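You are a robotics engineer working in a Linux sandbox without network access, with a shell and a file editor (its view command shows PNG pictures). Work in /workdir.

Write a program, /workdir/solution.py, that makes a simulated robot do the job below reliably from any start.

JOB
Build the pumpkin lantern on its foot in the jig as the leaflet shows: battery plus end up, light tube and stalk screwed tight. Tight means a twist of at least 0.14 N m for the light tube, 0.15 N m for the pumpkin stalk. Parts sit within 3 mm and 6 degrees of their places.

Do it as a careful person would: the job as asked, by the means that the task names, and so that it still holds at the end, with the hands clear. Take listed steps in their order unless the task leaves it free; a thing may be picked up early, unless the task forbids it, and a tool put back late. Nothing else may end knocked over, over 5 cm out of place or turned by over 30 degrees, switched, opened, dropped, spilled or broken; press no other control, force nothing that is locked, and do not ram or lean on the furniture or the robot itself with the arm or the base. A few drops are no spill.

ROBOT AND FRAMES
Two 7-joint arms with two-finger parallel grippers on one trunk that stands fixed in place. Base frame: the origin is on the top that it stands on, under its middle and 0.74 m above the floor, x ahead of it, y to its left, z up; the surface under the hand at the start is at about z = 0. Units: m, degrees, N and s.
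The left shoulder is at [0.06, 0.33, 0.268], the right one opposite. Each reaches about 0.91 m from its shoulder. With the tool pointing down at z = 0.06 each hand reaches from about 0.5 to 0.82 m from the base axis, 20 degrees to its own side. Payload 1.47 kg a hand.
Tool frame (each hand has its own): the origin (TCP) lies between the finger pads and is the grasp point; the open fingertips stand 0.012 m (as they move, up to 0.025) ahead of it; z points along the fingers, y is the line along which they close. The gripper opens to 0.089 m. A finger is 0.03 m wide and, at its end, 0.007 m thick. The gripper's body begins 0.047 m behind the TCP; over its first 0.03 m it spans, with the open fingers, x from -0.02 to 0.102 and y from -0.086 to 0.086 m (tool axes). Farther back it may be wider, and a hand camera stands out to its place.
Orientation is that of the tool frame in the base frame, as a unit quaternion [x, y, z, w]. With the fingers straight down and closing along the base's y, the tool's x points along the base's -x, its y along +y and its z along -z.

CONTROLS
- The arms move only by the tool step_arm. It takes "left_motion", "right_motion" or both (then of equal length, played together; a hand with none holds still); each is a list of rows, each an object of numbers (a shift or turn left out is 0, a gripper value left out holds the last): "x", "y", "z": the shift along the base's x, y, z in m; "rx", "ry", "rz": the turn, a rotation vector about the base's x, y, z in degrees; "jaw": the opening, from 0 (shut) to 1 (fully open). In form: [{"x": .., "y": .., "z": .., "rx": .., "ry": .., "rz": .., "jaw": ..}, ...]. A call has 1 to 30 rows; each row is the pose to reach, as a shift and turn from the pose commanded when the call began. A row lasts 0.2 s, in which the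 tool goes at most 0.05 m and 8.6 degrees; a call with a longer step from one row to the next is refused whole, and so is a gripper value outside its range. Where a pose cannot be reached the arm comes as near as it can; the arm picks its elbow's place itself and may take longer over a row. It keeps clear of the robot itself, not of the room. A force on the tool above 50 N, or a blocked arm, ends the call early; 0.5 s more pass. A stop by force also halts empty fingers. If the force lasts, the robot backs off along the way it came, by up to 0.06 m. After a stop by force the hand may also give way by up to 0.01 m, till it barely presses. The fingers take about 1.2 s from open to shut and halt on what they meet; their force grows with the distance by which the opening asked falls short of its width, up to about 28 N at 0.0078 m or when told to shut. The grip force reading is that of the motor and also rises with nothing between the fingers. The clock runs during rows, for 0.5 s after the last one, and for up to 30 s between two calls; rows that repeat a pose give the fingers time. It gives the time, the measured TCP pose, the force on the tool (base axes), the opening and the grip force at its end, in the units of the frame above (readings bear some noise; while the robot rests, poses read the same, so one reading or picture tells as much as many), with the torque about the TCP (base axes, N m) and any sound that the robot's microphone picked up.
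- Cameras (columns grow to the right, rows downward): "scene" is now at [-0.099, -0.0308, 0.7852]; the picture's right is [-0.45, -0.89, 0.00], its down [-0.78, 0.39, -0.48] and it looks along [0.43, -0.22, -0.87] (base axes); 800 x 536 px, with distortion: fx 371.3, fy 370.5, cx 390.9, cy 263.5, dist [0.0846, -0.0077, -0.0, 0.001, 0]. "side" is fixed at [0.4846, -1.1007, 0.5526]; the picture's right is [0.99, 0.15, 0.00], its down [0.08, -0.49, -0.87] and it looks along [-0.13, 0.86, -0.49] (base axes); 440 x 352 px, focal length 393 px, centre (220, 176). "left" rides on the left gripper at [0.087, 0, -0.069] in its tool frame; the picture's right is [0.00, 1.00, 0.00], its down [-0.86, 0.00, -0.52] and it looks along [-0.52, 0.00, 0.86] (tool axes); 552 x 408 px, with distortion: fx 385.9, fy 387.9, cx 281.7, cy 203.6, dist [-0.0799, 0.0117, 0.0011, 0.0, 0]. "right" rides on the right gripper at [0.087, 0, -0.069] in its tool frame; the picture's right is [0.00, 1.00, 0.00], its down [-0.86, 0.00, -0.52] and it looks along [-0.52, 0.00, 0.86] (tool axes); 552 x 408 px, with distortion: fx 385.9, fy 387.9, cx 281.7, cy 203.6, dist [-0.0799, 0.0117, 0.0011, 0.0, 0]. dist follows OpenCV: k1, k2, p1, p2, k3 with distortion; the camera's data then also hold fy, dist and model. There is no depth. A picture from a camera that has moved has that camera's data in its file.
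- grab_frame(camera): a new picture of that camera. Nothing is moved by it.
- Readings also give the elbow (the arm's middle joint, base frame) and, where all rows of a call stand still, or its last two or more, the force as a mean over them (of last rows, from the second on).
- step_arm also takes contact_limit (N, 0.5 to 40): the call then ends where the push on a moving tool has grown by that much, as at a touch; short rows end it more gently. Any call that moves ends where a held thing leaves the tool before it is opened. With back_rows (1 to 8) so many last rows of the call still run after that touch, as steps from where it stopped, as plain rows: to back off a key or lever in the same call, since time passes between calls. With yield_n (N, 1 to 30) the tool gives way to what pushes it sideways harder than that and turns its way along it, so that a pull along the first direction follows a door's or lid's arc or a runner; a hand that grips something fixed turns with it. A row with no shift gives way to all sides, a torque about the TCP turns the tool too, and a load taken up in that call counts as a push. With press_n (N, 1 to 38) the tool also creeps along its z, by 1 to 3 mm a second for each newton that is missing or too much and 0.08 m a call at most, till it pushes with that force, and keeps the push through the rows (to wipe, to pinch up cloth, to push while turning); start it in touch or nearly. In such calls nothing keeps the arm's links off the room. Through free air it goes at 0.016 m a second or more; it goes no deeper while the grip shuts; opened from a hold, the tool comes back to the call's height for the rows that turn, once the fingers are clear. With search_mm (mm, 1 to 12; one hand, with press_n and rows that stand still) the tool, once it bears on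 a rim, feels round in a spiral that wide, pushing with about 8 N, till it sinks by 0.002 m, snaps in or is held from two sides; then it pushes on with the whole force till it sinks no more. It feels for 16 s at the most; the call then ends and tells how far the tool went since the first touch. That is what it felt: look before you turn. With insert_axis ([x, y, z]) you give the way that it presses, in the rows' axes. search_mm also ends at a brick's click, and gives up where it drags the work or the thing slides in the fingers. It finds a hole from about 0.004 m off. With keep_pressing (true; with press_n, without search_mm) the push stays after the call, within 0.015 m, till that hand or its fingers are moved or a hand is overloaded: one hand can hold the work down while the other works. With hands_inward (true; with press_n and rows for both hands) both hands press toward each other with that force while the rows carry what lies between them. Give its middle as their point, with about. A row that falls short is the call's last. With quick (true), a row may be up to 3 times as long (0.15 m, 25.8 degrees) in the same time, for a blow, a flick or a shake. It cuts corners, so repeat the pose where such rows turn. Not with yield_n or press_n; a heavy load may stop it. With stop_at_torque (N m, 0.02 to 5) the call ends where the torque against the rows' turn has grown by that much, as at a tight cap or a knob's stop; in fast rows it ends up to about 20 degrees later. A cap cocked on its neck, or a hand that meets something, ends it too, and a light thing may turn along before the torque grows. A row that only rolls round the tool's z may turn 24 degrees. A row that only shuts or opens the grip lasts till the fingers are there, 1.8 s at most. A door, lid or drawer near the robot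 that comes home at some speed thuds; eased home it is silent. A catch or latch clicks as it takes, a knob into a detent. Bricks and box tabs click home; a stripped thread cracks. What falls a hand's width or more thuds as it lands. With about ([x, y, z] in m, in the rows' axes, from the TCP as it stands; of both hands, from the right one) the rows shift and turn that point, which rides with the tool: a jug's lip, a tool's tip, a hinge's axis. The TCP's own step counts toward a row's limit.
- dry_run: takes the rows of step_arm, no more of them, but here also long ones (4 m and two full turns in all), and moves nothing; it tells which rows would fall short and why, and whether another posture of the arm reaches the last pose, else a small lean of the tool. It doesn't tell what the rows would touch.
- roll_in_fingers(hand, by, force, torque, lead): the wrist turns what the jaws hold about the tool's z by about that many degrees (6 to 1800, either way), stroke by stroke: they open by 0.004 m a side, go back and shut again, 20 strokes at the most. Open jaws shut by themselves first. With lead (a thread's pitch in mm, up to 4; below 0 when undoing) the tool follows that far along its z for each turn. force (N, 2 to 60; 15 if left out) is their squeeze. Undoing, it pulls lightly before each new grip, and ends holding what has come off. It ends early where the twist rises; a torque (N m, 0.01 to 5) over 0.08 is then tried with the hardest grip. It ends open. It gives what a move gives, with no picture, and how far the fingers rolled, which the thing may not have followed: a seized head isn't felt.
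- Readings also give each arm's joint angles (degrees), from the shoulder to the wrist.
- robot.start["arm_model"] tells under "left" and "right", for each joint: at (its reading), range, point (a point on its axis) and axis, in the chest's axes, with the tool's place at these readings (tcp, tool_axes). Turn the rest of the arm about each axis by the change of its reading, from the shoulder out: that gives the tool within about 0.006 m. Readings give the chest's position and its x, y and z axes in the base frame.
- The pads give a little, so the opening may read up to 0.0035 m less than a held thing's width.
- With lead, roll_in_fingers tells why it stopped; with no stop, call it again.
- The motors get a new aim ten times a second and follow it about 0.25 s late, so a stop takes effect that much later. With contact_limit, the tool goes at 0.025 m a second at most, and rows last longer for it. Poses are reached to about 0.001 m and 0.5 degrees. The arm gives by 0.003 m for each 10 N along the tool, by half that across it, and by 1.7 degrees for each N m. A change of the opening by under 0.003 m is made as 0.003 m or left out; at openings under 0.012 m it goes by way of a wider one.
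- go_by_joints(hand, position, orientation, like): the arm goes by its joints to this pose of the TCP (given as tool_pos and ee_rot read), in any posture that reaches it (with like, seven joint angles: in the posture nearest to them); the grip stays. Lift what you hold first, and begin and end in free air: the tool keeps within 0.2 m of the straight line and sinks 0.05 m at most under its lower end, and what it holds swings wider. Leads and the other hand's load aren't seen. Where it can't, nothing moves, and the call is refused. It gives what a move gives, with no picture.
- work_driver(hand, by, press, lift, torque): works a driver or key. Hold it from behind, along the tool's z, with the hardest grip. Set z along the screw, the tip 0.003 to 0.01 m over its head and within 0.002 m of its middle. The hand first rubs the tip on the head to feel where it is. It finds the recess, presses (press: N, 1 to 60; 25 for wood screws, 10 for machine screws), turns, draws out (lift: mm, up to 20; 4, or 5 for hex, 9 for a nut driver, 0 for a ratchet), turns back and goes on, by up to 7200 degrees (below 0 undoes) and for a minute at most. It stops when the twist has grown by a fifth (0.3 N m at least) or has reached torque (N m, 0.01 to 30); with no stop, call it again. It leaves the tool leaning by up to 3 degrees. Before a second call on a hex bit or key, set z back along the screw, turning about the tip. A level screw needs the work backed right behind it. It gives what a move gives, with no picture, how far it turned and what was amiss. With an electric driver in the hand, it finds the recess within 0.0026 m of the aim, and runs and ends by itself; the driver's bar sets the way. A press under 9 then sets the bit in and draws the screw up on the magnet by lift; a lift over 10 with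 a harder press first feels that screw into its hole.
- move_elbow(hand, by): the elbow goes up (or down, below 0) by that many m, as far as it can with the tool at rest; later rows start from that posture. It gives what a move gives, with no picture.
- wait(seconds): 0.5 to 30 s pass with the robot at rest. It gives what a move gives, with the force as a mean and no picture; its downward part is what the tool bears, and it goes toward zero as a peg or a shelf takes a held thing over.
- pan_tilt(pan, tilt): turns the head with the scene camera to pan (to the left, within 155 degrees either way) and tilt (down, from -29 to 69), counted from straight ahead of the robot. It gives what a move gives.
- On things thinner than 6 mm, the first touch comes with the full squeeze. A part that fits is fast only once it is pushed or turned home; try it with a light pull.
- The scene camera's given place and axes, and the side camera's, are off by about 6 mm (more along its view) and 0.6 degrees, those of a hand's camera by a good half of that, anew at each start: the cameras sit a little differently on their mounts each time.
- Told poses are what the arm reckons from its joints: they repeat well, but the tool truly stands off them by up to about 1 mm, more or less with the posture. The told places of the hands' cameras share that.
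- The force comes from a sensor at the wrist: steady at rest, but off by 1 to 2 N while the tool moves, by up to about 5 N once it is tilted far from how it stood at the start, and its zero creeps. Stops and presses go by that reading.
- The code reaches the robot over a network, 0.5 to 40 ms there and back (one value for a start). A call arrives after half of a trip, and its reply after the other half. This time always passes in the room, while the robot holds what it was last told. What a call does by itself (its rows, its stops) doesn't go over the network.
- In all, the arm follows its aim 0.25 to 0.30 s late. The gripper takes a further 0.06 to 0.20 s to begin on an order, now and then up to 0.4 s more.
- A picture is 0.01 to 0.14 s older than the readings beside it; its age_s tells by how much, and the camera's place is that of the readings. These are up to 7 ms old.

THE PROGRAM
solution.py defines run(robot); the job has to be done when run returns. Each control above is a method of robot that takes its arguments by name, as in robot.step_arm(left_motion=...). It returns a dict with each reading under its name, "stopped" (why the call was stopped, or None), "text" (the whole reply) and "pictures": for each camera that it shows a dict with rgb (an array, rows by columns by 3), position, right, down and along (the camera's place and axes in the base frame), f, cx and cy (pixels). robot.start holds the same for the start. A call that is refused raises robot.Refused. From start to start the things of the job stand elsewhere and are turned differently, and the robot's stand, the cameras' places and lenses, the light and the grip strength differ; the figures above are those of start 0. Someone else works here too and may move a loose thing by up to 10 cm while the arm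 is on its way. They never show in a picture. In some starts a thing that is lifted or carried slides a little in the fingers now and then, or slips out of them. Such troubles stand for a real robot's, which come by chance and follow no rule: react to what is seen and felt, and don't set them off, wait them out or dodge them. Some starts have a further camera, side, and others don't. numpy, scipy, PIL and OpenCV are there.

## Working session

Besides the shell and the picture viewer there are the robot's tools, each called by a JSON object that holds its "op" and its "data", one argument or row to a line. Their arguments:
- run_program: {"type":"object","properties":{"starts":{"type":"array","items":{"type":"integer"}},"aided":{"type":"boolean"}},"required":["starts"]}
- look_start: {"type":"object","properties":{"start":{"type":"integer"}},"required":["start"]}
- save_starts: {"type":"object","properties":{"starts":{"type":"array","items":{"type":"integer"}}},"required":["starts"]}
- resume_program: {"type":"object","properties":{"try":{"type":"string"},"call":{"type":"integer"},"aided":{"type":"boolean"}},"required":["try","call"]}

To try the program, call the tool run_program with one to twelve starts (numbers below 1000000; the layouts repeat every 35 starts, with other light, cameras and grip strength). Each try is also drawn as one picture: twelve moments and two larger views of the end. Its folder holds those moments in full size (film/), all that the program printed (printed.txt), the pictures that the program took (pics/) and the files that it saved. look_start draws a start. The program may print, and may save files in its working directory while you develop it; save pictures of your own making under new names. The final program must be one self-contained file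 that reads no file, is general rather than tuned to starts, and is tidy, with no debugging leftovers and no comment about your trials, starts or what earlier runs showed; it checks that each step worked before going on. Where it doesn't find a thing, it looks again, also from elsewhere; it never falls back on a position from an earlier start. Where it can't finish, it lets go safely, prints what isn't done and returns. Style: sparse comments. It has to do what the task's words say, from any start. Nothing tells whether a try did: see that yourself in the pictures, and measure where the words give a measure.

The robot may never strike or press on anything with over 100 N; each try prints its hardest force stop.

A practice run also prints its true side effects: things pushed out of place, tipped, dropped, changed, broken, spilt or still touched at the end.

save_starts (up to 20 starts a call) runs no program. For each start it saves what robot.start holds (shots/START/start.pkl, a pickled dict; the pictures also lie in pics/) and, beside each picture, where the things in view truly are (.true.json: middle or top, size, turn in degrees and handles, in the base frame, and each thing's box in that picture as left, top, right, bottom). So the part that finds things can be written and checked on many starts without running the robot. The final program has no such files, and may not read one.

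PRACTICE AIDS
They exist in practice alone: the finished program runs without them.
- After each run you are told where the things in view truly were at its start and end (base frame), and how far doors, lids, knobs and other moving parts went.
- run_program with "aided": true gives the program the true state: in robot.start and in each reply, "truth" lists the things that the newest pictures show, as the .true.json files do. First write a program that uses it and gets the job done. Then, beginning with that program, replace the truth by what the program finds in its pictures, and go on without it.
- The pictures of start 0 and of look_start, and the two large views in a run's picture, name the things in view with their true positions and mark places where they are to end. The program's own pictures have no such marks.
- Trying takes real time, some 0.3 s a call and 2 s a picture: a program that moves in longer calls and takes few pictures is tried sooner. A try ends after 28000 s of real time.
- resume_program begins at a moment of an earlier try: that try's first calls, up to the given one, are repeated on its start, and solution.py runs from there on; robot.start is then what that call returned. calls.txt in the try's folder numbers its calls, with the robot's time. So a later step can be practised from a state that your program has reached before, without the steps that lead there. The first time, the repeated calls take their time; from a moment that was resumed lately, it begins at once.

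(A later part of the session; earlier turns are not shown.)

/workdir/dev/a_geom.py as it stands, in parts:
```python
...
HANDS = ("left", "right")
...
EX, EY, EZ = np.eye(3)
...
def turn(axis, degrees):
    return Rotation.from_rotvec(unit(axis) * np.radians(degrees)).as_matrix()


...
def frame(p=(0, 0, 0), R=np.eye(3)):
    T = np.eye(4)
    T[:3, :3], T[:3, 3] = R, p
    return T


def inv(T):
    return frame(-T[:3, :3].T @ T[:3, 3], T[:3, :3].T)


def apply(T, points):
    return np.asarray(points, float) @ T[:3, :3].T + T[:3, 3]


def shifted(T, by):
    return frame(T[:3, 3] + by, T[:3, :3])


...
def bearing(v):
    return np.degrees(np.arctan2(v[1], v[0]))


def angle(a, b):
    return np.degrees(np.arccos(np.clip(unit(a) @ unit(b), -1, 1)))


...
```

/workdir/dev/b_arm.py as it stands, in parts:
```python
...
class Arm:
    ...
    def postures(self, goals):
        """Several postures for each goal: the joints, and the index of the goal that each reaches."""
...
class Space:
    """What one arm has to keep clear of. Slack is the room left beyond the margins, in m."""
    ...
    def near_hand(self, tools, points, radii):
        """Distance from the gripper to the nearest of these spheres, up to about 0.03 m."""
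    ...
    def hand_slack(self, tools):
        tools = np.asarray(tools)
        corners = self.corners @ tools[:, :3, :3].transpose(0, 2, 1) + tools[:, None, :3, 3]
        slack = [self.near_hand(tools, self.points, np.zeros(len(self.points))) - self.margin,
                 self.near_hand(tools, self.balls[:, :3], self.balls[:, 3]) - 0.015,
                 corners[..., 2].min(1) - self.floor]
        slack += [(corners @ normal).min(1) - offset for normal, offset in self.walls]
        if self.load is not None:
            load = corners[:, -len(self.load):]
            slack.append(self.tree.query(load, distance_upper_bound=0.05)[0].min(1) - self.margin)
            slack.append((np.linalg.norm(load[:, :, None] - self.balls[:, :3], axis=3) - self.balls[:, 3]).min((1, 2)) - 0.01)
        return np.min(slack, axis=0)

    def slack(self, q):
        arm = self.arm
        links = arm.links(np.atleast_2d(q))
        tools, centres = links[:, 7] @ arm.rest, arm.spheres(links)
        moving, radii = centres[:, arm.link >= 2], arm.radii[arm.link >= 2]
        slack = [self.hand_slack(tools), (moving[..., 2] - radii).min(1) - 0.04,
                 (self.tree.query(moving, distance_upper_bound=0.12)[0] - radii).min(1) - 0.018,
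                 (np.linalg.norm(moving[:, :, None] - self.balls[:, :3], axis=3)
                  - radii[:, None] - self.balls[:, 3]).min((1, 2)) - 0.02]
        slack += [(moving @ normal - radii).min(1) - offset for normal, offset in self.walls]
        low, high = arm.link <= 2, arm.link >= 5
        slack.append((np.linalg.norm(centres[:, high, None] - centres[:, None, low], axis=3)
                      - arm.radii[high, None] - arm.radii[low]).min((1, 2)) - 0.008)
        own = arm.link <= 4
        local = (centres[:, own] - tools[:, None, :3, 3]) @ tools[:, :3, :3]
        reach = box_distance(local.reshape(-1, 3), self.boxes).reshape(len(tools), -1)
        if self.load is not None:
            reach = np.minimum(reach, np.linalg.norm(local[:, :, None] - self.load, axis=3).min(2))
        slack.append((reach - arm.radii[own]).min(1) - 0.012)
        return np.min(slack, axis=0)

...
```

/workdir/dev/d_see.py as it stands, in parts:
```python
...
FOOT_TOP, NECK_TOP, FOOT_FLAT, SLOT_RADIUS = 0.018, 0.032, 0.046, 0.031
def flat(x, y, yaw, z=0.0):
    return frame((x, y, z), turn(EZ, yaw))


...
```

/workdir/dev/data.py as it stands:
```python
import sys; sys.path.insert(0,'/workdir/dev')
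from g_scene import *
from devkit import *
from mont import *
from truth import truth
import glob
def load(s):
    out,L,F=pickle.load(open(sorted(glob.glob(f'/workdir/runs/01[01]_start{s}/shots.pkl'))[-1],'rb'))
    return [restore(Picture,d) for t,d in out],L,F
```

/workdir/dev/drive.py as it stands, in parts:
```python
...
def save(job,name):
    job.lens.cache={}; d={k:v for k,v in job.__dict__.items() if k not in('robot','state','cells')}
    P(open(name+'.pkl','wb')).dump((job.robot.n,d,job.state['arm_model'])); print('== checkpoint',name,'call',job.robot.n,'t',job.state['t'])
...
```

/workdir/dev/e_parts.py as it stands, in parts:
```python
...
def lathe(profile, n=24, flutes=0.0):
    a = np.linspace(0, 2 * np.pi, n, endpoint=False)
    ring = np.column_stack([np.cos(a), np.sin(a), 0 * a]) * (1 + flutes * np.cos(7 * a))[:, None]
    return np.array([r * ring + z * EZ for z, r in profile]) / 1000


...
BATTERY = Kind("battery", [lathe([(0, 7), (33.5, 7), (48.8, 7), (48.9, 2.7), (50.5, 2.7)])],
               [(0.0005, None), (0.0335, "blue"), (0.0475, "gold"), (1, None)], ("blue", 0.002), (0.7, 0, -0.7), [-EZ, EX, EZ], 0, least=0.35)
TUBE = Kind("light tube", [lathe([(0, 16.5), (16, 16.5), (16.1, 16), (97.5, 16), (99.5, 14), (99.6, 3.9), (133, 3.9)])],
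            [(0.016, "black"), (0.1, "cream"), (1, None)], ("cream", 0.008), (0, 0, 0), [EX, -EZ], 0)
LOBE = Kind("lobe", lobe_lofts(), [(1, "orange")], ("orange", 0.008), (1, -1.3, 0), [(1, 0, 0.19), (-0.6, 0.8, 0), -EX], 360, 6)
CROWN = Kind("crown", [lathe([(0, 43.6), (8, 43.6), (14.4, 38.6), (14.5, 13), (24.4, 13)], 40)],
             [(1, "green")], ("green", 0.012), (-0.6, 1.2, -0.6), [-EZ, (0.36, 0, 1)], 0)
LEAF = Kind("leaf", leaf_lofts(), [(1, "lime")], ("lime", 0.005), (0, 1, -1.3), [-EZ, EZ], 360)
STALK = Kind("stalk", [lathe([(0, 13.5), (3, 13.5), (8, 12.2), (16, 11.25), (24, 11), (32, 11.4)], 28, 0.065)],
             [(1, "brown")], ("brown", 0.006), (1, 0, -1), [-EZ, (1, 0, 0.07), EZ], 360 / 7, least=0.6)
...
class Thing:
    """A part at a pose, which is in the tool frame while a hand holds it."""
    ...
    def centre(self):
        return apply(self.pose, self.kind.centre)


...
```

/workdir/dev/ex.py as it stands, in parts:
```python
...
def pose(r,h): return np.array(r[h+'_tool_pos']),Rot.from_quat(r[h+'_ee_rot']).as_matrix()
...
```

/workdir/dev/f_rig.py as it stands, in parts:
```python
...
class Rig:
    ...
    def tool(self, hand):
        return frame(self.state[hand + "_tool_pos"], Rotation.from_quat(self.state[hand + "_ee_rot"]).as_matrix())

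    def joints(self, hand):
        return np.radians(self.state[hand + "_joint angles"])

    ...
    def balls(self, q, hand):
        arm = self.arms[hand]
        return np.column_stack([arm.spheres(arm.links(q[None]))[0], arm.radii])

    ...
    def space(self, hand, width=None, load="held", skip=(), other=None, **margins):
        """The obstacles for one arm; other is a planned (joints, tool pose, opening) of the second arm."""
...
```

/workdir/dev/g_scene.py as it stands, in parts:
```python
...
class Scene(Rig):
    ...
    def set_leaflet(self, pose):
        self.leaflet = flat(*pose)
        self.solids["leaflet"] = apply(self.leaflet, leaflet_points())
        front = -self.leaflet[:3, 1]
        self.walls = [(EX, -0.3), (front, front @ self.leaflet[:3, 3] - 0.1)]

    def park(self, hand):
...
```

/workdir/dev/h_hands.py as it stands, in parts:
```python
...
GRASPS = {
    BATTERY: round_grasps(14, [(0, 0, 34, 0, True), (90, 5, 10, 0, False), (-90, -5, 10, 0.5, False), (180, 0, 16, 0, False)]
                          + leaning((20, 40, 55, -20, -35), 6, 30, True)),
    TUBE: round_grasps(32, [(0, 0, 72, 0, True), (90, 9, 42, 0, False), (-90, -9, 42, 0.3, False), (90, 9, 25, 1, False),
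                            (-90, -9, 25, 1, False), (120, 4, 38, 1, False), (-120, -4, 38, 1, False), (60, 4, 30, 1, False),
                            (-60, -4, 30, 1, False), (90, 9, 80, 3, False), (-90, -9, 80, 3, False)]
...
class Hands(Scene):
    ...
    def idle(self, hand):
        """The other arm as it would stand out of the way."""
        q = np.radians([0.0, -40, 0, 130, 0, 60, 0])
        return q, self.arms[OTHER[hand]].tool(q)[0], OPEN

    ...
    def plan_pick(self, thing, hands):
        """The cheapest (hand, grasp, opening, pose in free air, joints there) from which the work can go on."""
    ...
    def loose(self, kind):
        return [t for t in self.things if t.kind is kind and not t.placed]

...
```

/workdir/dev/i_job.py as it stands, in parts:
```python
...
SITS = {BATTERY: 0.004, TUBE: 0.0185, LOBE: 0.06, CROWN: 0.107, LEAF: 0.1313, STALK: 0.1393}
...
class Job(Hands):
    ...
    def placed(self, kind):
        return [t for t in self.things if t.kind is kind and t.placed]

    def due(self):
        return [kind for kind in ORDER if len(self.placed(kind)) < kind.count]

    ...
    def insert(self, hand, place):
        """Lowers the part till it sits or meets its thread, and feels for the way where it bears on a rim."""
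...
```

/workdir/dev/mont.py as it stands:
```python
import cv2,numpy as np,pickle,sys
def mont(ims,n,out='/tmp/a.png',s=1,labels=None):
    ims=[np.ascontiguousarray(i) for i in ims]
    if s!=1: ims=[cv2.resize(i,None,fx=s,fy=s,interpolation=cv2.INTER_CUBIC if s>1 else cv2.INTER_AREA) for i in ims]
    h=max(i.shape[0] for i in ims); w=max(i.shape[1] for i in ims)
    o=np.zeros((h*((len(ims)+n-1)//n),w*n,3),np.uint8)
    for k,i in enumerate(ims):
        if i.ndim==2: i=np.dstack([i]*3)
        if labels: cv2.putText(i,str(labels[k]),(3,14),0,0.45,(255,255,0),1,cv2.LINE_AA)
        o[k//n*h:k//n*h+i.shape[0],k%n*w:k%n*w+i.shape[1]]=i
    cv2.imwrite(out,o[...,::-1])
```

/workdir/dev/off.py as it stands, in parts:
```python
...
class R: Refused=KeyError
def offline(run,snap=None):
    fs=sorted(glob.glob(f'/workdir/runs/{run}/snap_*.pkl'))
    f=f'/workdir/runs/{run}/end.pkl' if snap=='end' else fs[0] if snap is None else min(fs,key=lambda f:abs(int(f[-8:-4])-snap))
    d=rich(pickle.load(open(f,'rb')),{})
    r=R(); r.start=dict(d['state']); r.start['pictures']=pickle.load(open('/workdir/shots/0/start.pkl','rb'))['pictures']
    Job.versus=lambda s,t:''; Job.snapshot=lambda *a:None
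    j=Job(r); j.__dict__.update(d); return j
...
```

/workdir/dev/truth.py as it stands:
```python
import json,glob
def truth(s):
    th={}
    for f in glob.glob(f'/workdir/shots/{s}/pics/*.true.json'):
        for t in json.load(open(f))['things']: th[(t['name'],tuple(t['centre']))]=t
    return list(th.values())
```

View /tmp/a.png

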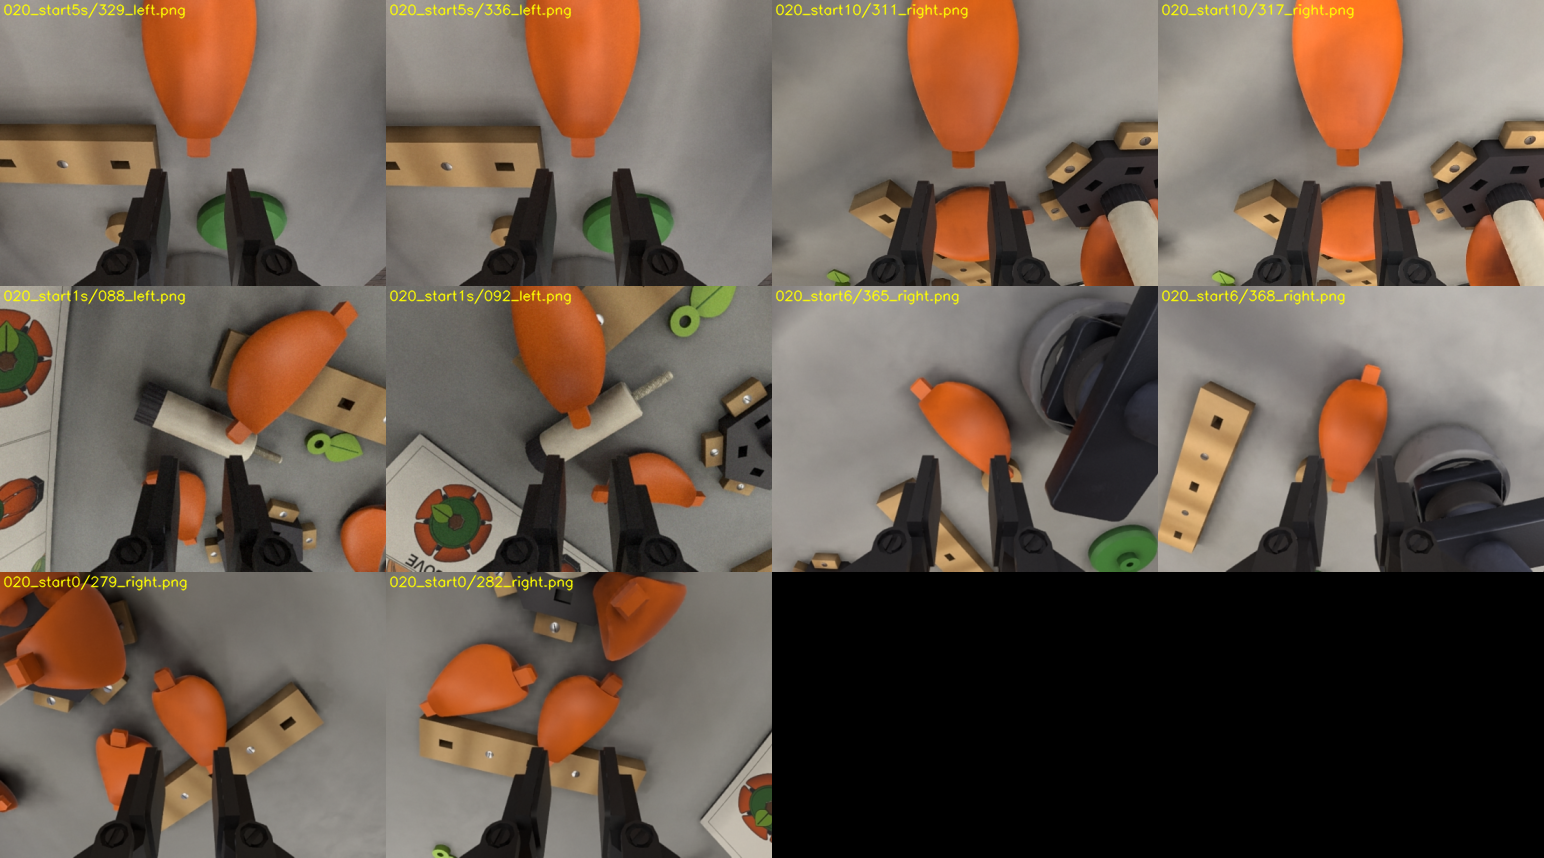

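```bash
cd /workdir/dev; cat t_plan.py; cat devkit.py; python3 - <<'E'
import json,pickle
print(json.load(open('/workdir/shots/6/pics/000_scene.true.json'))['things'][:3])
s=pickle.load(open('/workdir/shots/6/start.pkl','rb')); print(s['arm_model']['right']['range'], s['chest position'])
E
ls /workdir/shots/6/pics; cat v_miss.py
```

```text
from data import *
from h_hands import *
class R: pass
for k in KINDS: print(k.name,len(GRASPS[k]),[len(partners(k,g)) for g in GRASPS[k][::1 if k is LOBE else 18]])
for s in map(int,sys.argv[1:]):
    P,L,F=load(s); r=R(); r.start=pickle.load(open(f'/workdir/shots/{s}/start.pkl','rb'))
    sc=Hands(r); sc.set_leaflet((L[0,3],L[1,3],bearing(L[:3,0]))); sc.foot=F; sc.floor=0.075
    for p in P: sc.observe([p])
    for t in list(sc.things):
        t0=time.time(); pl=sc.plan_pick(t,HANDS); t1=time.time()
        o=f'{s} {t.kind.name} {t.centre()} {t1-t0:.1f}s '
        if pl:
            h,g=pl[:2]; o+=f'{h} w{g.width} open{pl[2]:.3f} cost{g.cost:.1f} tilt{angle(pl[3][:3,2],-EZ):.0f} back{gap(pl[3],t.pose@g.pose)[0]:.2f}'
            if not g.final:
                u=Thing(t.kind,inv(g.pose)); u.grasp=g; sc.held[h]=u; sc.state[h+'_grip_width']=g.width; ho=sc.plan_handover(h); sc.held[h]=None; sc.state[h+'_grip_width']=.089
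                o+=f' HO {time.time()-t1:.1f}s '+(f'{ho[0][:3,3]} {ho[0][:3,2]} {ho[3][:3,2]}' if ho else 'none')
        print(o)
import pickle,time,json
import numpy as np
np.set_printoptions(precision=2,suppress=True,linewidth=170)
def keep(pic):
    d=dict(pic.__dict__); d['cache']={}; return d
def restore(Picture,d):
    p=Picture.__new__(Picture); p.__dict__.update(d); p.cache={}
    if 'depth' not in d: p.depth=np.where(d['hidden']>0,0,9).astype(np.float32)
    return p
[{'name': 'battery', 'centre': [0.349, -0.062, 0.025], 'size': [0.014, 0.014, 0.05], 'yaw': -6.0, 'tilt': 0, 'foot_top_z': [0.0, 0.051], 'box': [364, 245, 371, 260]}, {'name': 'pumpkin lobe', 'centre': [0.075, -0.078, 0.019], 'size': [0.039, 0.06, 0.112], 'yaw': 60.0, 'tilt': 79, 'foot_top_z': [-0.01, 0.049], 'box': [377, 353, 432, 385]}, {'name': 'pumpkin lobe', 'centre': [0.16, -0.183, 0.019], 'size': [0.039, 0.06, 0.112], 'yaw': 107.0, 'tilt': 79, 'foot_top_z': [-0.01, 0.049], 'box': [420, 301, 465, 333]}]
[[-175.0, 175.0], [-116.0, 118.0], [-175.0, 175.0], [-3.0, 181.0], [-175.0, 175.0], [-95.0, 178.0], [-175.0, 175.0]] [-0.0002, 0.0001, 0.268]
000_left.json
000_left.png
000_left.true.json
000_right.json
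000_right.png
000_right.true.json
000_scene.json
000_scene.png
000_scene.true.json
000_side.json
000_side.png
000_side.true.json
from data import *
ims=[];lab=[]
for s,c,cl in ((2,(0.083,-0.005,0.02),'blue'),(14,(0.038,-0.162,0.02),'blue'),(20,(0.422,0.487,0.02),'blue'),(20,(0.41,0.332,0.018),'orange'),(25,(0.179,-0.149,0.018),'orange'),(12,(0.625,0.223,0.019),'orange'),(25,(0.67,0.237,0.019),'orange')):
    P,L,F=load(s)
    for i,p in enumerate(P):
        px=p.project(np.array(c))
        if p.inside(px,3):
            w=40 if cl=='blue' else 80
            im=p.rgb.copy(); m=(colour(p,cl)>0).astype(np.uint8); im[p.hidden>0]//=2
            im=cv2.getRectSubPix(im,(2*w,2*w),tuple(px.round())); m=cv2.getRectSubPix(m,(2*w,2*w),tuple(px.round()))
            im=cv2.resize(im,(240,240),interpolation=cv2.INTER_CUBIC); m=cv2.resize(m,(240,240),interpolation=cv2.INTER_NEAREST)
            cv2.drawContours(im,cv2.findContours(m,cv2.RETR_LIST,cv2.CHAIN_APPROX_NONE)[0],-1,(0,255,255))
            ims.append(im); lab.append(f'{s}/{i}')
mont(ims,6,labels=lab)
```

```bash
cd /workdir/dev; cat > /tmp/t5.py <<'E'
import sys; sys.path.insert(0,'/workdir/dev')
from off import *
from truth import truth
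def mid(t):
    V=t.kind.shape.vertices; return apply(t.pose,(V.min(0)+V.max(0))/2)
im=np.full((700,1400,3),255,np.uint8)
for k,(run,s,col) in enumerate((('020_start0',0,(255,0,0)),('020_start5',5,(0,160,0)),('020_start6',6,(0,0,255)),('020_start1',1,(255,0,255)),('020_start10',10,(0,160,160)))):
    j=offline(run,0)
    W=apply(inv(j.foot['left']),j.solids['wood'])
    for p in W: cv2.circle(im,(int(350+p[0]*600)+700*(k>2)+k%3,int(350-p[1]*600)),0,col)
    print(run,bearing(j.foot['left'][:3,0]), apply(inv(j.foot['left']),j.leaflet[:3,3]))
    if s==1:
      for t in j.things:
        u=min(truth(s),key=lambda u:np.linalg.norm(mid(t)-u['centre']))
        print(t.kind.name,u['name'],u['yaw'],u['tilt'],'z',round(bearing(t.pose[:3,2])),round(angle(t.pose[:3,2],EZ)),'x',round(bearing(t.pose[:3,0])),round(angle(t.pose[:3,0],EZ)),'y',round(bearing(t.pose[:3,1])))
cv2.imwrite('/tmp/a.png',im[...,::-1])
for s in range(35):
    T=truth(s); f=[t for t in T if 'foot' in t['name']]
    print(s,len(T),f and (f[0]['centre'],f[0]['yaw']),[(t['name'][-5:],t['tilt'],t['centre'][2]) for t in T if (t['name'][-4:],t['tilt']) not in (('lobe',79),('lobe',101),('tery',0),('tube',90),('rown',0),('leaf',0),('talk',0),('foot',0),('flet',0)) or t['name'][-4:]=='lobe' and t['centre'][2]>0.021])
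E
python3 /tmp/t5.py
```

```text
020_start0 -42.92228826674963 [0.04 0.33 0.  ]
020_start5 -44.519181869297604 [0.05 0.32 0.  ]
020_start6 -42.917944082923285 [-0.06  0.34 -0.  ]
020_start1 -135.27233761873765 [ 0.01  0.33 -0.  ]
battery lantern foot -135.0 0 z -164 0 x -105 90 y -15
lobe pumpkin lobe 64.0 79 z -116 100 x 63 170 y -27
crown pumpkin crown -176.0 0 z -172 0 x -90 90 y 0
lobe pumpkin lobe -150.0 79 z 30 101 x -152 169 y 120
lobe pumpkin lobe 59.0 79 z -121 101 x 61 169 y -31
stalk pumpkin stalk -5.0 0 z 122 0 x -45 90 y 45
lobe pumpkin lobe 22.0 79 z -159 101 x 23 169 y -68
leaf pumpkin leaf 137.0 0 z -62 0 x 136 90 y -134
lobe pumpkin lobe 125.0 86 z -55 96 x 129 174 y 35
light tube light tube -142.0 90 z 128 90 x -24 180 y -142
lobe pumpkin lobe -101.0 79 z 79 101 x -102 169 y 169
020_start10 -133.1848348505364 [0.05 0.31 0.  ]
0 13 ([0.375, -0.191, 0.016], -45.0) [(' lobe', 83, 0.019)]
1 13 ([0.375, 0.191, 0.016], -135.0) [(' lobe', 86, 0.019), (' lobe', 79, 0.037)]
2 13 ([0.33, -0.1, 0.016], -90.0) [(' lobe', 86, 0.019)]
3 13 ([0.375, -0.191, 0.016], -45.0) []
4 13 ([0.33, -0.2, 0.016], -90.0) []
5 13 ([0.375, -0.191, 0.016], -45.0) []
6 13 ([0.375, -0.191, 0.016], -45.0) [(' lobe', 101, 0.037)]
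7 13 ([0.304, 0.12, 0.016], -135.0) [(' lobe', 86, 0.019)]
8 13 ([0.375, 0.191, 0.016], -135.0) [(' lobe', 90, 0.037)]
9 13 ([0.33, -0.2, 0.016], -90.0) [(' lobe', 91, 0.02), (' lobe', 89, 0.019)]
10 13 ([0.375, 0.191, 0.016], -135.0) [(' lobe', 101, 0.025)]
11 13 ([0.28, -0.05, 0.016], -90.0) []
12 13 ([0.375, 0.191, 0.016], -135.0) [(' tube', 0, 0.067)]
13 13 ([0.33, -0.1, 0.016], -90.0) []
14 13 ([0.375, -0.191, 0.016], -45.0) []
15 13 ([0.33, -0.1, 0.016], -90.0) [(' lobe', 81, 0.019)]
16 13 ([0.375, 0.191, 0.016], -135.0) []
17 13 ([0.375, -0.191, 0.016], -45.0) []
18 13 ([0.33, 0.2, 0.016], -90.0) []
19 13 ([0.375, -0.191, 0.016], -45.0) [(' lobe', 97, 0.019)]
20 13 ([0.375, 0.191, 0.016], -135.0) [(' lobe', 90, 0.018)]
21 13 ([0.375, -0.191, 0.016], -45.0) []
22 13 ([0.28, -0.05, 0.016], -90.0) []
23 13 ([0.375, 0.191, 0.016], -135.0) []
24 13 ([0.375, -0.191, 0.016], -45.0) []
25 13 ([0.375, 0.191, 0.016], -135.0) [(' lobe', 90, 0.018)]
26 13 ([0.33, 0.2, 0.016], -90.0) [(' lobe', 100, 0.019)]
27 13 ([0.375, 0.191, 0.016], -135.0) []
28 13 ([0.375, 0.191, 0.016], -135.0) []
29 13 ([0.375, 0.191, 0.016], -135.0) []
30 13 ([0.33, -0.1, 0.016], -90.0) []
31 13 ([0.33, -0.1, 0.016], -90.0) []
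32 13 ([0.375, -0.191, 0.016], -45.0) []
33 13 ([0.304, 0.191, 0.016], -135.0) [(' lobe', 83, 0.019)]
34 13 ([0.304, -0.12, 0.016], -45.0) []
```

View /tmp/a.png

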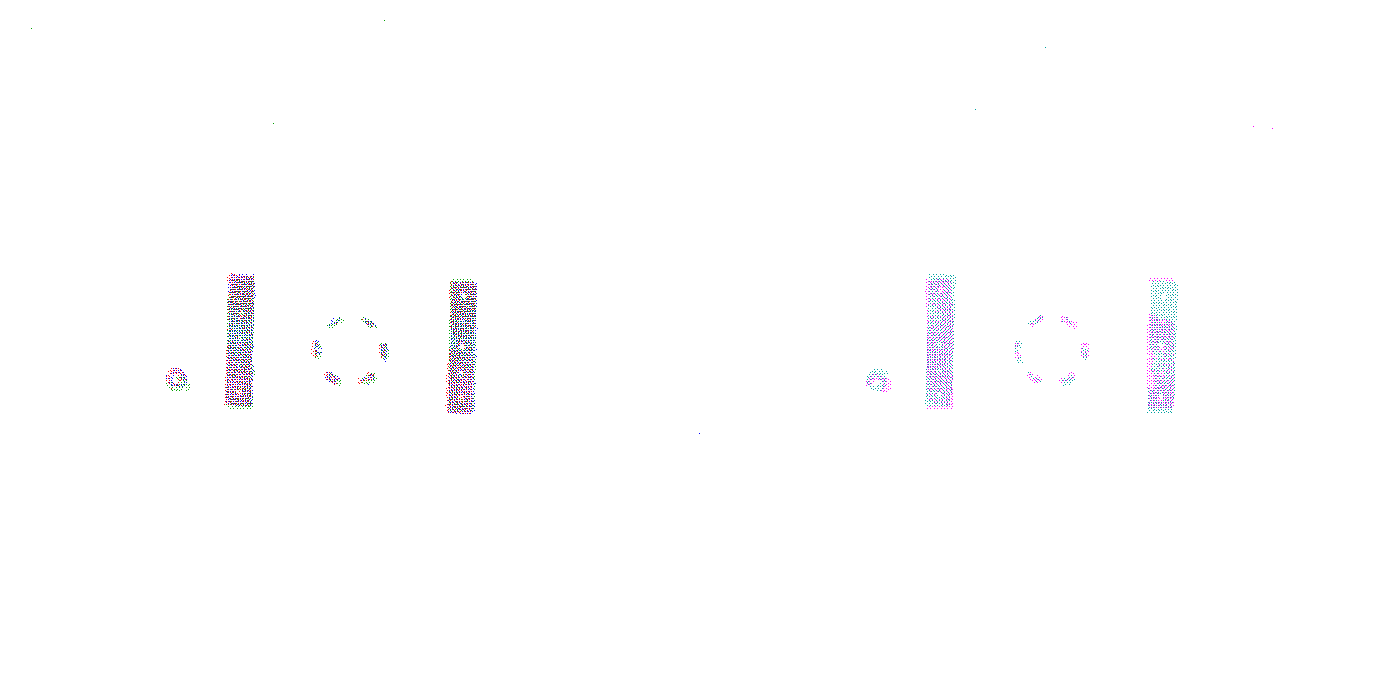

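```bash
cd /workdir/dev; cat > world.py <<'E'
import sys; sys.path.insert(0,'/workdir/dev')
from off import *
from truth import truth
import time
NAME={'battery':BATTERY,'pumpkin lobe':LOBE,'light tube':TUBE,'pumpkin crown':CROWN,'pumpkin leaf':LEAF,'pumpkin stalk':STALK}
if not os.path.exists('/workdir/dev/wood.npy'):
    j=offline('020_start5',788); W=apply(inv(j.foot['left']),j.solids['wood']); np.save('/workdir/dev/wood.npy',W[np.linalg.norm(W,axis=1)<0.36])
WOOD=np.load('/workdir/dev/wood.npy')
def mid(t):
    V=t.kind.shape.vertices; return apply(t.pose,(V.min(0)+V.max(0))/2)
class Sim(Job):
    """Planning only: moves are made by setting the state."""
    def put(self,hand,q):
        T=self.arms[hand].tool(q)[0]; self.state[hand+'_joint angles']=np.degrees(q); self.state[hand+'_tool_pos']=T[:3,3]; self.state[hand+'_ee_rot']=Rotation.from_matrix(T[:3,:3]).as_quat()
    def follow(self,hand,path,goal): self.put(hand,path[-1]); return True
    def snapshot(self,*a): pass
def world(s):
    r=R(); r.start=pickle.load(open(f'/workdir/shots/{s}/start.pkl','rb')); j=Sim(r)
    for t in truth(s):
        c,yaw,tilt=np.array(t['centre']),t['yaw'],t['tilt']
        if 'leaflet' in t['name']: j.set_leaflet((c[0],c[1],yaw))
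        elif 'foot' in t['name']:
            foot=flat(c[0],c[1],yaw); j.foot={h:foot for h in HANDS}; j.solids['wood']=apply(foot,WOOD)
            j.solids["foot"] = apply(foot, np.vstack([lathe([(20, r) for r in range(5, 66, 6)], 60).reshape(-1, 3), lathe([(10, 63), (32, 11)], 60).reshape(-1, 3)]))
        else:
            k=NAME[t['name']]
            Rm=turn(EZ,yaw)@turn(EY,min(tilt,180-tilt)) if k is LOBE else turn(EZ,yaw-90)@turn(EY,90) if tilt==90 else turn(EZ,yaw)
            u=Thing(k,frame(R=Rm),0.9); u.pose=shifted(u.pose,c-mid(u)); u.shown=1; j.things.append(u)
    j.floor=0.075
    for h in HANDS: j.park(h)
    return j
def seat(j,t):
    foot=j.foot['left']@flat(0,0,0,SITS[t.kind])
    t.pose=foot if t.kind is not LOBE else foot@flat(0,0,60*len(j.placed(LOBE)))@frame(SLOT_RADIUS*EX); t.placed=True
E
cat > t_plan.py <<'E'
from world import *
for s in map(int,sys.argv[1:]) if len(sys.argv)>1 else range(35):
    j=world(s); t0=time.time(); o=''
    while j.due():
        k=j.due()[0]; bad=[]
        for t in sorted(j.loose(k),key=lambda t:np.linalg.norm(t.centre()-j.foot['left'][:3,3])):
            p=j.plan_pick(t,HANDS)
            if p: break
        else:
            t=j.loose(k)[0]; o+=f' NOPLAN {k.name}{t.centre()[:2]}'
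        if p and (p[1].cost>1.2 or k is not LOBE and k is not TUBE and not p[1].final): o+=f' {k.name}{t.centre()[:2]}{p[0][0]} c{p[1].cost} f{int(p[1].final)}'
        seat(j,t)
    print(s,f'{time.time()-t0:.0f}s',o,flush=True)
E
(python3 t_plan.py $(seq 0 17) > /tmp/p1.txt 2>&1 &  python3 t_plan.py $(seq 18 34) > /tmp/p2.txt 2>&1; wait); cat /tmp/p1.txt /tmp/p2.txt
```

```text
0 16s  lobe[ 0.49 -0.25]r c4.0 f0 stalk[ 0.78 -0.23]r c1.0 f0
1 17s  NOPLAN light tube[0.37 0.02]
2 18s 
3 16s 
4 14s 
5 17s 
6 16s  NOPLAN lobe[ 0.08 -0.08]
7 15s  NOPLAN light tube[ 0.26 -0.01]
8 14s 
9 23s 
10 15s 
11 12s  stalk[ 0.05 -0.22]r c1.0 f0
12 15s  stalk[ 0.09 -0.04]r c1.0 f0
13 16s 
14 12s 
15 15s 
16 10s  lobe[0.27 0.13]r c4.0 f0
17 15s 
18 17s 
19 14s 
20 19s 
21 18s 
22 13s 
23 18s 
24 15s 
25 13s 
26 14s  lobe[0.49 0.05]l c4.0 f0
27 17s 
28 17s 
29 13s 
30 16s 
31 13s 
32 15s 
33 13s  lobe[0.19 0.14]r c4.0 f0
34 12s  NOPLAN lobe[-0.03  0.14]
```

```bash
cd /workdir/dev; cat >> world.py <<'E'
def top(j,c,span=0.25,size=450,extra=()):
    im=np.full((size,size,3),255,np.uint8)
    def dots(P,col):
        for p in P: cv2.circle(im,(int(size/2-(p[1]-c[1])/span*size/2),int(size/2-(p[0]-c[0])/span*size/2)),0,col)
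    for n,P in j.solids.items(): dots(P[P[:,2]<0.3],(150,150,150))
    for h in HANDS: cv2.circle(im,(int(size/2-(j.arms[h].shoulder[1]-c[1])/span*size/2),int(size/2-(j.arms[h].shoulder[0]-c[0])/span*size/2)),int(0.066/span*size/2),(0,0,0))
    for t in j.things: dots(apply(t.pose,t.kind.points),{LOBE:(255,120,0),TUBE:(0,0,255)}.get(t.kind,(0,160,0)))
    for P in extra: dots(P,(255,0,255))
    return im
E
cat > /tmp/t6.py <<'E'
import sys; sys.path.insert(0,'/workdir/dev')
from world import *
ims=[]
for s,K,xy in ((7,TUBE,(0.26,-0.01)),(6,LOBE,(0.08,-0.08)),(34,LOBE,(-0.03,0.14)),(1,TUBE,(0.37,0.02)),(16,LOBE,(0.27,0.13)),(26,LOBE,(0.49,0.05)),(33,LOBE,(0.19,0.14)),(11,STALK,(0.05,-0.22)),(12,STALK,(0.09,-0.04))):
    j=world(s); th=min(j.loose(K),key=lambda u:np.linalg.norm(u.centre()[:2]-xy)); ims.append(top(j,th.centre(),size=400))
    print(s)
    for hand in HANDS:
        gs=[g for g in GRASPS[K] if (th.pose@g.pose)[2,2]<-0.45]; n=np.zeros(4,int)
        for g in gs:
            near=j.space(hand,g.width+0.007,None,(th,),j.idle(hand),margin=0.003,floor=0.0005); T=th.pose@g.pose
            n[0]+=1
            if near.hand_slack([T])[0]<0: continue
            n[1]+=1
            q,_=j.arms[hand].postures([T])
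            if not len(q): continue
            n[2]+=1
            sl=near.slack(q).max(); n[3]+=sl>=0
            if K is LOBE: print('   ',hand,g.width,g.cost,T[:3,3],T[:3,2],T[:3,0],round(sl,3))
        print('  ',hand,n)
mont(ims,3)
E
python3 /tmp/t6.py
```

```text
7
   left [73  0  0  0]
   right [73  0  0  0]
6
   left [18  0  0  0]
    right 0.012 0.12 [ 0.04 -0.13  0.04] [-0.01 -0.02 -1.  ] [ 0.5   0.87 -0.02] -0.035
    right 0.012 0.72 [ 0.04 -0.13  0.04] [-0.01 -0.02 -1.  ] [-0.5  -0.87  0.02] -0.035
   right [18  4  2  0]
34
    left 0.012 0.0 [-0.02  0.19  0.06] [ 0.03  0.19 -0.98] [-0.15 -0.97 -0.19] -0.025
    left 0.012 0.6 [-0.02  0.19  0.06] [ 0.03  0.19 -0.98] [0.15 0.97 0.19] -0.025
    left 0.012 0.12 [-0.03  0.19  0.06] [ 0.06  0.39 -0.92] [-0.14 -0.91 -0.39] 0.002
    left 0.012 0.72 [-0.03  0.19  0.06] [ 0.06  0.39 -0.92] [0.14 0.91 0.39] 0.002
    left 0.012 0.12 [-0.04  0.08  0.04] [-0.   -0.02 -1.  ] [ 0.16  0.99 -0.02] -0.0
   left [18  9  5  2]
    right 0.012 0.12 [-0.03  0.19  0.06] [ 0.06  0.39 -0.92] [-0.14 -0.91 -0.39] -0.01
    right 0.012 0.72 [-0.03  0.19  0.06] [ 0.06  0.39 -0.92] [0.14 0.91 0.39] -0.01
    right 0.012 0.12 [-0.04  0.08  0.04] [-0.   -0.02 -1.  ] [ 0.16  0.99 -0.02] -0.024
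   right [18  3  3  0]
1
   left [73  0  0  0]
   right [73  0  0  0]
16
    left 0.012 0.0 [0.32 0.14 0.06] [ 0.19  0.04 -0.98] [-0.96 -0.19 -0.19] 0.012
    left 0.012 0.6 [0.32 0.14 0.06] [ 0.19  0.04 -0.98] [0.96 0.19 0.19] 0.012
    left 0.012 0.2 [0.33 0.14 0.05] [-0.15 -0.03 -0.99] [-0.97 -0.19  0.16] 0.005
    left 0.012 0.8 [0.33 0.14 0.05] [-0.15 -0.03 -0.99] [ 0.97  0.19 -0.16] 0.005
    left 0.012 0.12 [0.32 0.13 0.06] [ 0.38  0.07 -0.92] [-0.9  -0.18 -0.39] 0.013
    left 0.012 0.72 [0.32 0.13 0.06] [ 0.38  0.07 -0.92] [0.9  0.18 0.39] 0.013
   left [18  6  6  6]
    right 0.012 0.0 [0.32 0.14 0.06] [ 0.19  0.04 -0.98] [-0.96 -0.19 -0.19] 0.012
    right 0.012 0.6 [0.32 0.14 0.06] [ 0.19  0.04 -0.98] [0.96 0.19 0.19] 0.012
    right 0.012 0.2 [0.33 0.14 0.05] [-0.15 -0.03 -0.99] [-0.97 -0.19  0.16] 0.005
    right 0.012 0.8 [0.33 0.14 0.05] [-0.15 -0.03 -0.99] [ 0.97  0.19 -0.16] 0.005
    right 0.012 0.12 [0.32 0.13 0.06] [ 0.38  0.07 -0.92] [-0.9  -0.18 -0.39] 0.013
    right 0.012 0.72 [0.32 0.13 0.06] [ 0.38  0.07 -0.92] [0.9  0.18 0.39] 0.013
   right [18  6  6  6]
26
   left [18  0  0  0]
   right [18  0  0  0]
33
    left 0.012 0.0 [0.24 0.15 0.06] [ 0.12  0.03 -0.99] [-0.96 -0.24 -0.12] 0.006
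    left 0.012 0.6 [0.24 0.15 0.06] [ 0.12  0.03 -0.99] [0.96 0.24 0.12] 0.006
    left 0.012 0.2 [0.25 0.15 0.05] [-0.22 -0.05 -0.97] [-0.95 -0.24  0.22] 0.0
    left 0.012 0.8 [0.25 0.15 0.05] [-0.22 -0.05 -0.97] [ 0.95  0.24 -0.22] 0.0
    left 0.012 0.12 [0.24 0.15 0.06] [ 0.32  0.08 -0.95] [-0.92 -0.23 -0.33] 0.011
    left 0.012 0.72 [0.24 0.15 0.06] [ 0.32  0.08 -0.95] [0.92 0.23 0.33] 0.011
   left [18  6  6  6]
    right 0.012 0.0 [0.24 0.15 0.06] [ 0.12  0.03 -0.99] [-0.96 -0.24 -0.12] 0.006
    right 0.012 0.6 [0.24 0.15 0.06] [ 0.12  0.03 -0.99] [0.96 0.24 0.12] 0.006
    right 0.012 0.2 [0.25 0.15 0.05] [-0.22 -0.05 -0.97] [-0.95 -0.24  0.22] 0.0
    right 0.012 0.8 [0.25 0.15 0.05] [-0.22 -0.05 -0.97] [ 0.95  0.24 -0.22] 0.0
    right 0.012 0.12 [0.24 0.15 0.06] [ 0.32  0.08 -0.95] [-0.92 -0.23 -0.33] 0.011
    right 0.012 0.72 [0.24 0.15 0.06] [ 0.32  0.08 -0.95] [0.92 0.23 0.33] 0.011
   right [18  6  6  6]
11
   left [90 15 15  8]
   right [90 89 29 11]
12
   left [90 24 24 18]
   right [90 24 23 22]
```

View /tmp/a.png

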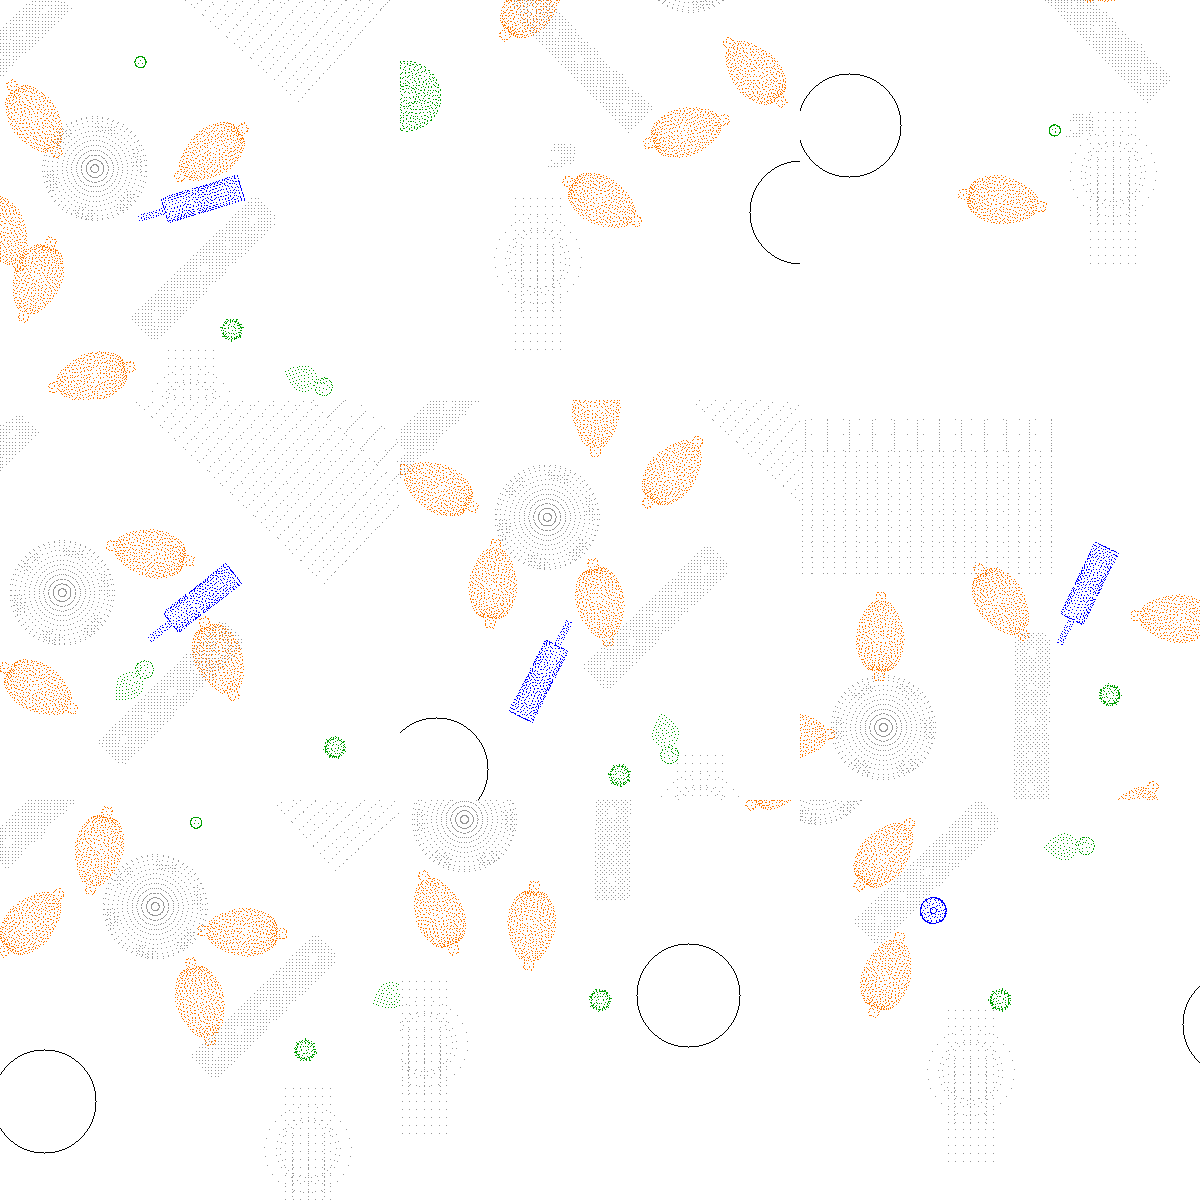

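```bash
cd /workdir/dev; cat >> world.py <<'E'
import inspect as _i, textwrap as _t, b_arm as _b
_src=_t.dedent(_i.getsource(Space.slack)).replace('return np.min(slack, axis=0)','return np.array(slack).T').replace('def slack','def why')
exec(_src,_b.__dict__); Space.why=_b.why
E
cat > /tmp/t6.py <<'E'
import sys; sys.path.insert(0,'/workdir/dev')
from world import *
print('hand floor tree balls wall wall lowhigh ownhand')
for s,K,xy in ((6,LOBE,(0.08,-0.08)),(34,LOBE,(-0.03,0.14))):
    j=world(s); th=min(j.loose(K),key=lambda u:np.linalg.norm(u.centre()[:2]-xy)); j.things=[th]
    print(s)
    for hand in HANDS:
        gs=[g for g in GRASPS[K] if (th.pose@g.pose)[2,2]<-0.45]
        for g in gs:
            near=j.space(hand,g.width+0.007,None,(th,),j.idle(hand),margin=0.003,floor=0.0005); T=th.pose@g.pose
            q,_=j.arms[hand].postures([T])
            a=near.near_hand(T[None],near.points,np.zeros(len(near.points)))[0]; b=near.near_hand(T[None],near.balls[:,:3],near.balls[:,3])[0]
            if a<0: continue
            o=f'{hand} {g.width} {g.cost:.2f} {T[:3,3]} {T[:3,2]} pts {a*1000:.0f} balls {b*1000:.0f} n{len(q)}'
            if len(q):
                w=near.why(q); k=w[:,1:].min(1).argmax(); o+=f' {(w[k]*1000).round()} {np.degrees(q[k]).round()}'
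            print(o)
E
python3 /tmp/t6.py
```

```text
hand floor tree balls wall wall lowhigh ownhand
6
left 0.012 0.00 [ 0.04 -0.13  0.04] [ 0.1   0.17 -0.98] pts 22 balls -5 n6 [-20. 155.  inf -43. 258. 195. 166. 167.] [  28.   73.   84.  114.  -73.   88. -161.]
left 0.012 0.60 [ 0.04 -0.13  0.04] [ 0.1   0.17 -0.98] pts 30 balls -5 n7 [-20. 155.  42. -43. 235. 261. 166. 200.] [ 52.  31.  45. 118. -33.  54.  -3.]
left 0.012 0.20 [ 0.04 -0.14  0.03] [ 0.26  0.45 -0.86] pts 30 balls -0 n6 [-15. 121.  16. -51.  49. 237. 201. 147.] [152.  84. -84.  93.  58.  99. 119.]
left 0.012 0.80 [ 0.04 -0.14  0.03] [ 0.26  0.45 -0.86] pts 30 balls -0 n7 [-15. 121.  16. -51.  49. 237. 201. 147.] [152.  84. -84.  93.  58.  99. -61.]
left 0.012 0.40 [ 0.04 -0.14  0.02] [ 0.39  0.67 -0.63] pts 30 balls 5 n6 [-10.  64.  14.  -9.  68. 255. 222. 122.] [138.  96. -88.  64.  54. 119. 124.]
left 0.012 1.00 [ 0.04 -0.14  0.02] [ 0.39  0.67 -0.63] pts 30 balls 5 n7 [-20.  64.  14.  -9.  68. 255. 222. 122.] [138.  96. -88.  64.  54. 119. -56.]
left 0.012 0.12 [ 0.04 -0.13  0.04] [-0.01 -0.02 -1.  ] pts 7 balls 12 n7 [ -3. 162.  inf  -3. 271. 144. 139. 185.] [  18.   66.   82.  125.  -74.   69. -161.]
left 0.012 0.72 [ 0.04 -0.13  0.04] [-0.01 -0.02 -1.  ] pts 30 balls 12 n7 [ -3. 162.  inf  -3. 269. 150. 138. 190.] [ 19.  58.  78. 126. -68.  62.  16.]
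right 0.012 0.00 [ 0.04 -0.13  0.04] [ 0.1   0.17 -0.98] pts 22 balls 30 n0
right 0.012 0.60 [ 0.04 -0.13  0.04] [ 0.1   0.17 -0.98] pts 30 balls 30 n0
right 0.012 0.20 [ 0.04 -0.14  0.03] [ 0.26  0.45 -0.86] pts 30 balls 30 n0
right 0.012 0.80 [ 0.04 -0.14  0.03] [ 0.26  0.45 -0.86] pts 30 balls 30 n0
right 0.012 0.40 [ 0.04 -0.14  0.02] [ 0.39  0.67 -0.63] pts 30 balls 30 n0
right 0.012 1.00 [ 0.04 -0.14  0.02] [ 0.39  0.67 -0.63] pts 30 balls 30 n0
right 0.012 0.12 [ 0.04 -0.13  0.04] [-0.01 -0.02 -1.  ] pts 7 balls 30 n1 [  4. 162.  inf 250. 299. 504. -35.  15.] [-34.  77. 101. 175. -77.  78.  81.]
right 0.012 0.72 [ 0.04 -0.13  0.04] [-0.01 -0.02 -1.  ] pts 30 balls 30 n1 [ 15. 162.  inf 250. 299. 504. -35.  15.] [-34.  77. 101. 175. -77.  78. -99.]
34
left 0.012 0.00 [-0.02  0.19  0.06] [ 0.03  0.19 -0.98] pts 30 balls 30 n1 [ 15. 111. -22. 244. 220.  -9. -25.   4.] [ -7.  91. 103. 173. -66.  96.  68.]
left 0.012 0.60 [-0.02  0.19  0.06] [ 0.03  0.19 -0.98] pts 30 balls 30 n2 [ 15. 111. -22. 244. 220.  -9. -25.   4.] [  -7.   91.  103.  173.  -66.   96. -112.]
left 0.012 0.20 [-0.02  0.2   0.05] [-0.02 -0.15 -0.99] pts 30 balls 30 n0
left 0.012 0.80 [-0.02  0.2   0.05] [-0.02 -0.15 -0.99] pts 30 balls 30 n0
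left 0.012 0.40 [-0.02  0.21  0.05] [-0.08 -0.48 -0.87] pts 30 balls 30 n0
left 0.012 1.00 [-0.02  0.21  0.05] [-0.08 -0.48 -0.87] pts 30 balls 30 n0
left 0.012 0.12 [-0.03  0.19  0.06] [ 0.06  0.39 -0.92] pts 25 balls 30 n6 [ 15. 162.   2. 225. 200. 144.  21.  58.] [ 74. -31.  45. 168.  30.  63.  -8.]
left 0.012 0.72 [-0.03  0.19  0.06] [ 0.06  0.39 -0.92] pts 30 balls 30 n6 [ 15. 162.   2. 225. 177. 155.  12.  14.] [ 67. -35.  53. 168.  35.  66. 167.]
left 0.06 4.00 [-0.03  0.14  0.02] [ 0.03  0.19 -0.98] pts 30 balls 30 n6 [ -1. 139.   6. 227. 211. 147.  48.  55.] [ 118.  -14.   -4.  172.    3.   33. -168.]
left 0.012 0.12 [-0.04  0.08  0.04] [-0.   -0.02 -1.  ] pts 5 balls 30 n6 [  2. 162.  -0. 223. 197. 171.   8.  96.] [ 68. -21.  54. 168.  37.  29. 168.]
right 0.012 0.00 [-0.02  0.19  0.06] [ 0.03  0.19 -0.98] pts 30 balls 12 n6 [ -3. 162.   7.  -0. 219. 359. 157. 190.] [  56.   28.   44.  122.  -43.   33. -130.]
right 0.012 0.60 [-0.02  0.19  0.06] [ 0.03  0.19 -0.98] pts 30 balls 12 n7 [ -3. 162.   7.  -0. 219. 359. 157. 190.] [ 56.  28.  44. 122. -43.  33.  50.]
right 0.012 0.20 [-0.02  0.2   0.05] [-0.02 -0.15 -0.99] pts 30 balls -28 n7 [-43. 162.  inf -85. 235. 277. 196. 157.] [  42.   76.   83.   97.  -69.   87. -125.]
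right 0.012 0.80 [-0.02  0.2   0.05] [-0.02 -0.15 -0.99] pts 30 balls -28 n7 [-43. 162.  inf -85. 235. 277. 196. 157.] [ 42.  76.  83.  97. -69.  87.  55.]
right 0.012 0.40 [-0.02  0.21  0.05] [-0.08 -0.48 -0.87] pts 30 balls -39 n6 [ -54.  117.   inf -100.  231.  216.  221.  136.] [  58.   86.   88.   67.  -65.  110. -133.]
right 0.012 1.00 [-0.02  0.21  0.05] [-0.08 -0.48 -0.87] pts 30 balls -39 n7 [ -54.  117.   inf -100.  231.  216.  221.  136.] [ 58.  86.  88.  67. -65. 110.  47.]
right 0.012 0.12 [-0.03  0.19  0.06] [ 0.06  0.39 -0.92] pts 25 balls 30 n7 [ 15. 162. -10.  26. 210. 376. 141. 195.] [  54.   25.   44.  129.  -69.   23. -106.]
right 0.012 0.72 [-0.03  0.19  0.06] [ 0.06  0.39 -0.92] pts 30 balls 29 n7 [ 14. 162. -10.  26. 210. 376. 141. 195.] [ 54.  25.  44. 129. -69.  23.  74.]
right 0.06 4.00 [-0.03  0.14  0.02] [ 0.03  0.19 -0.98] pts 30 balls 30 n6 [ -1. 138. -13.  19. 211. 326. 131. 181.] [ 29.  64.  78. 128. -87.  62.  75.]
right 0.012 0.12 [-0.04  0.08  0.04] [-0.   -0.02 -1.  ] pts 5 balls 30 n6 [  2. 162. -24.  44. 210. 360. 120. 182.] [ 28.  48.  77. 133. -62.  56.  65.]
```

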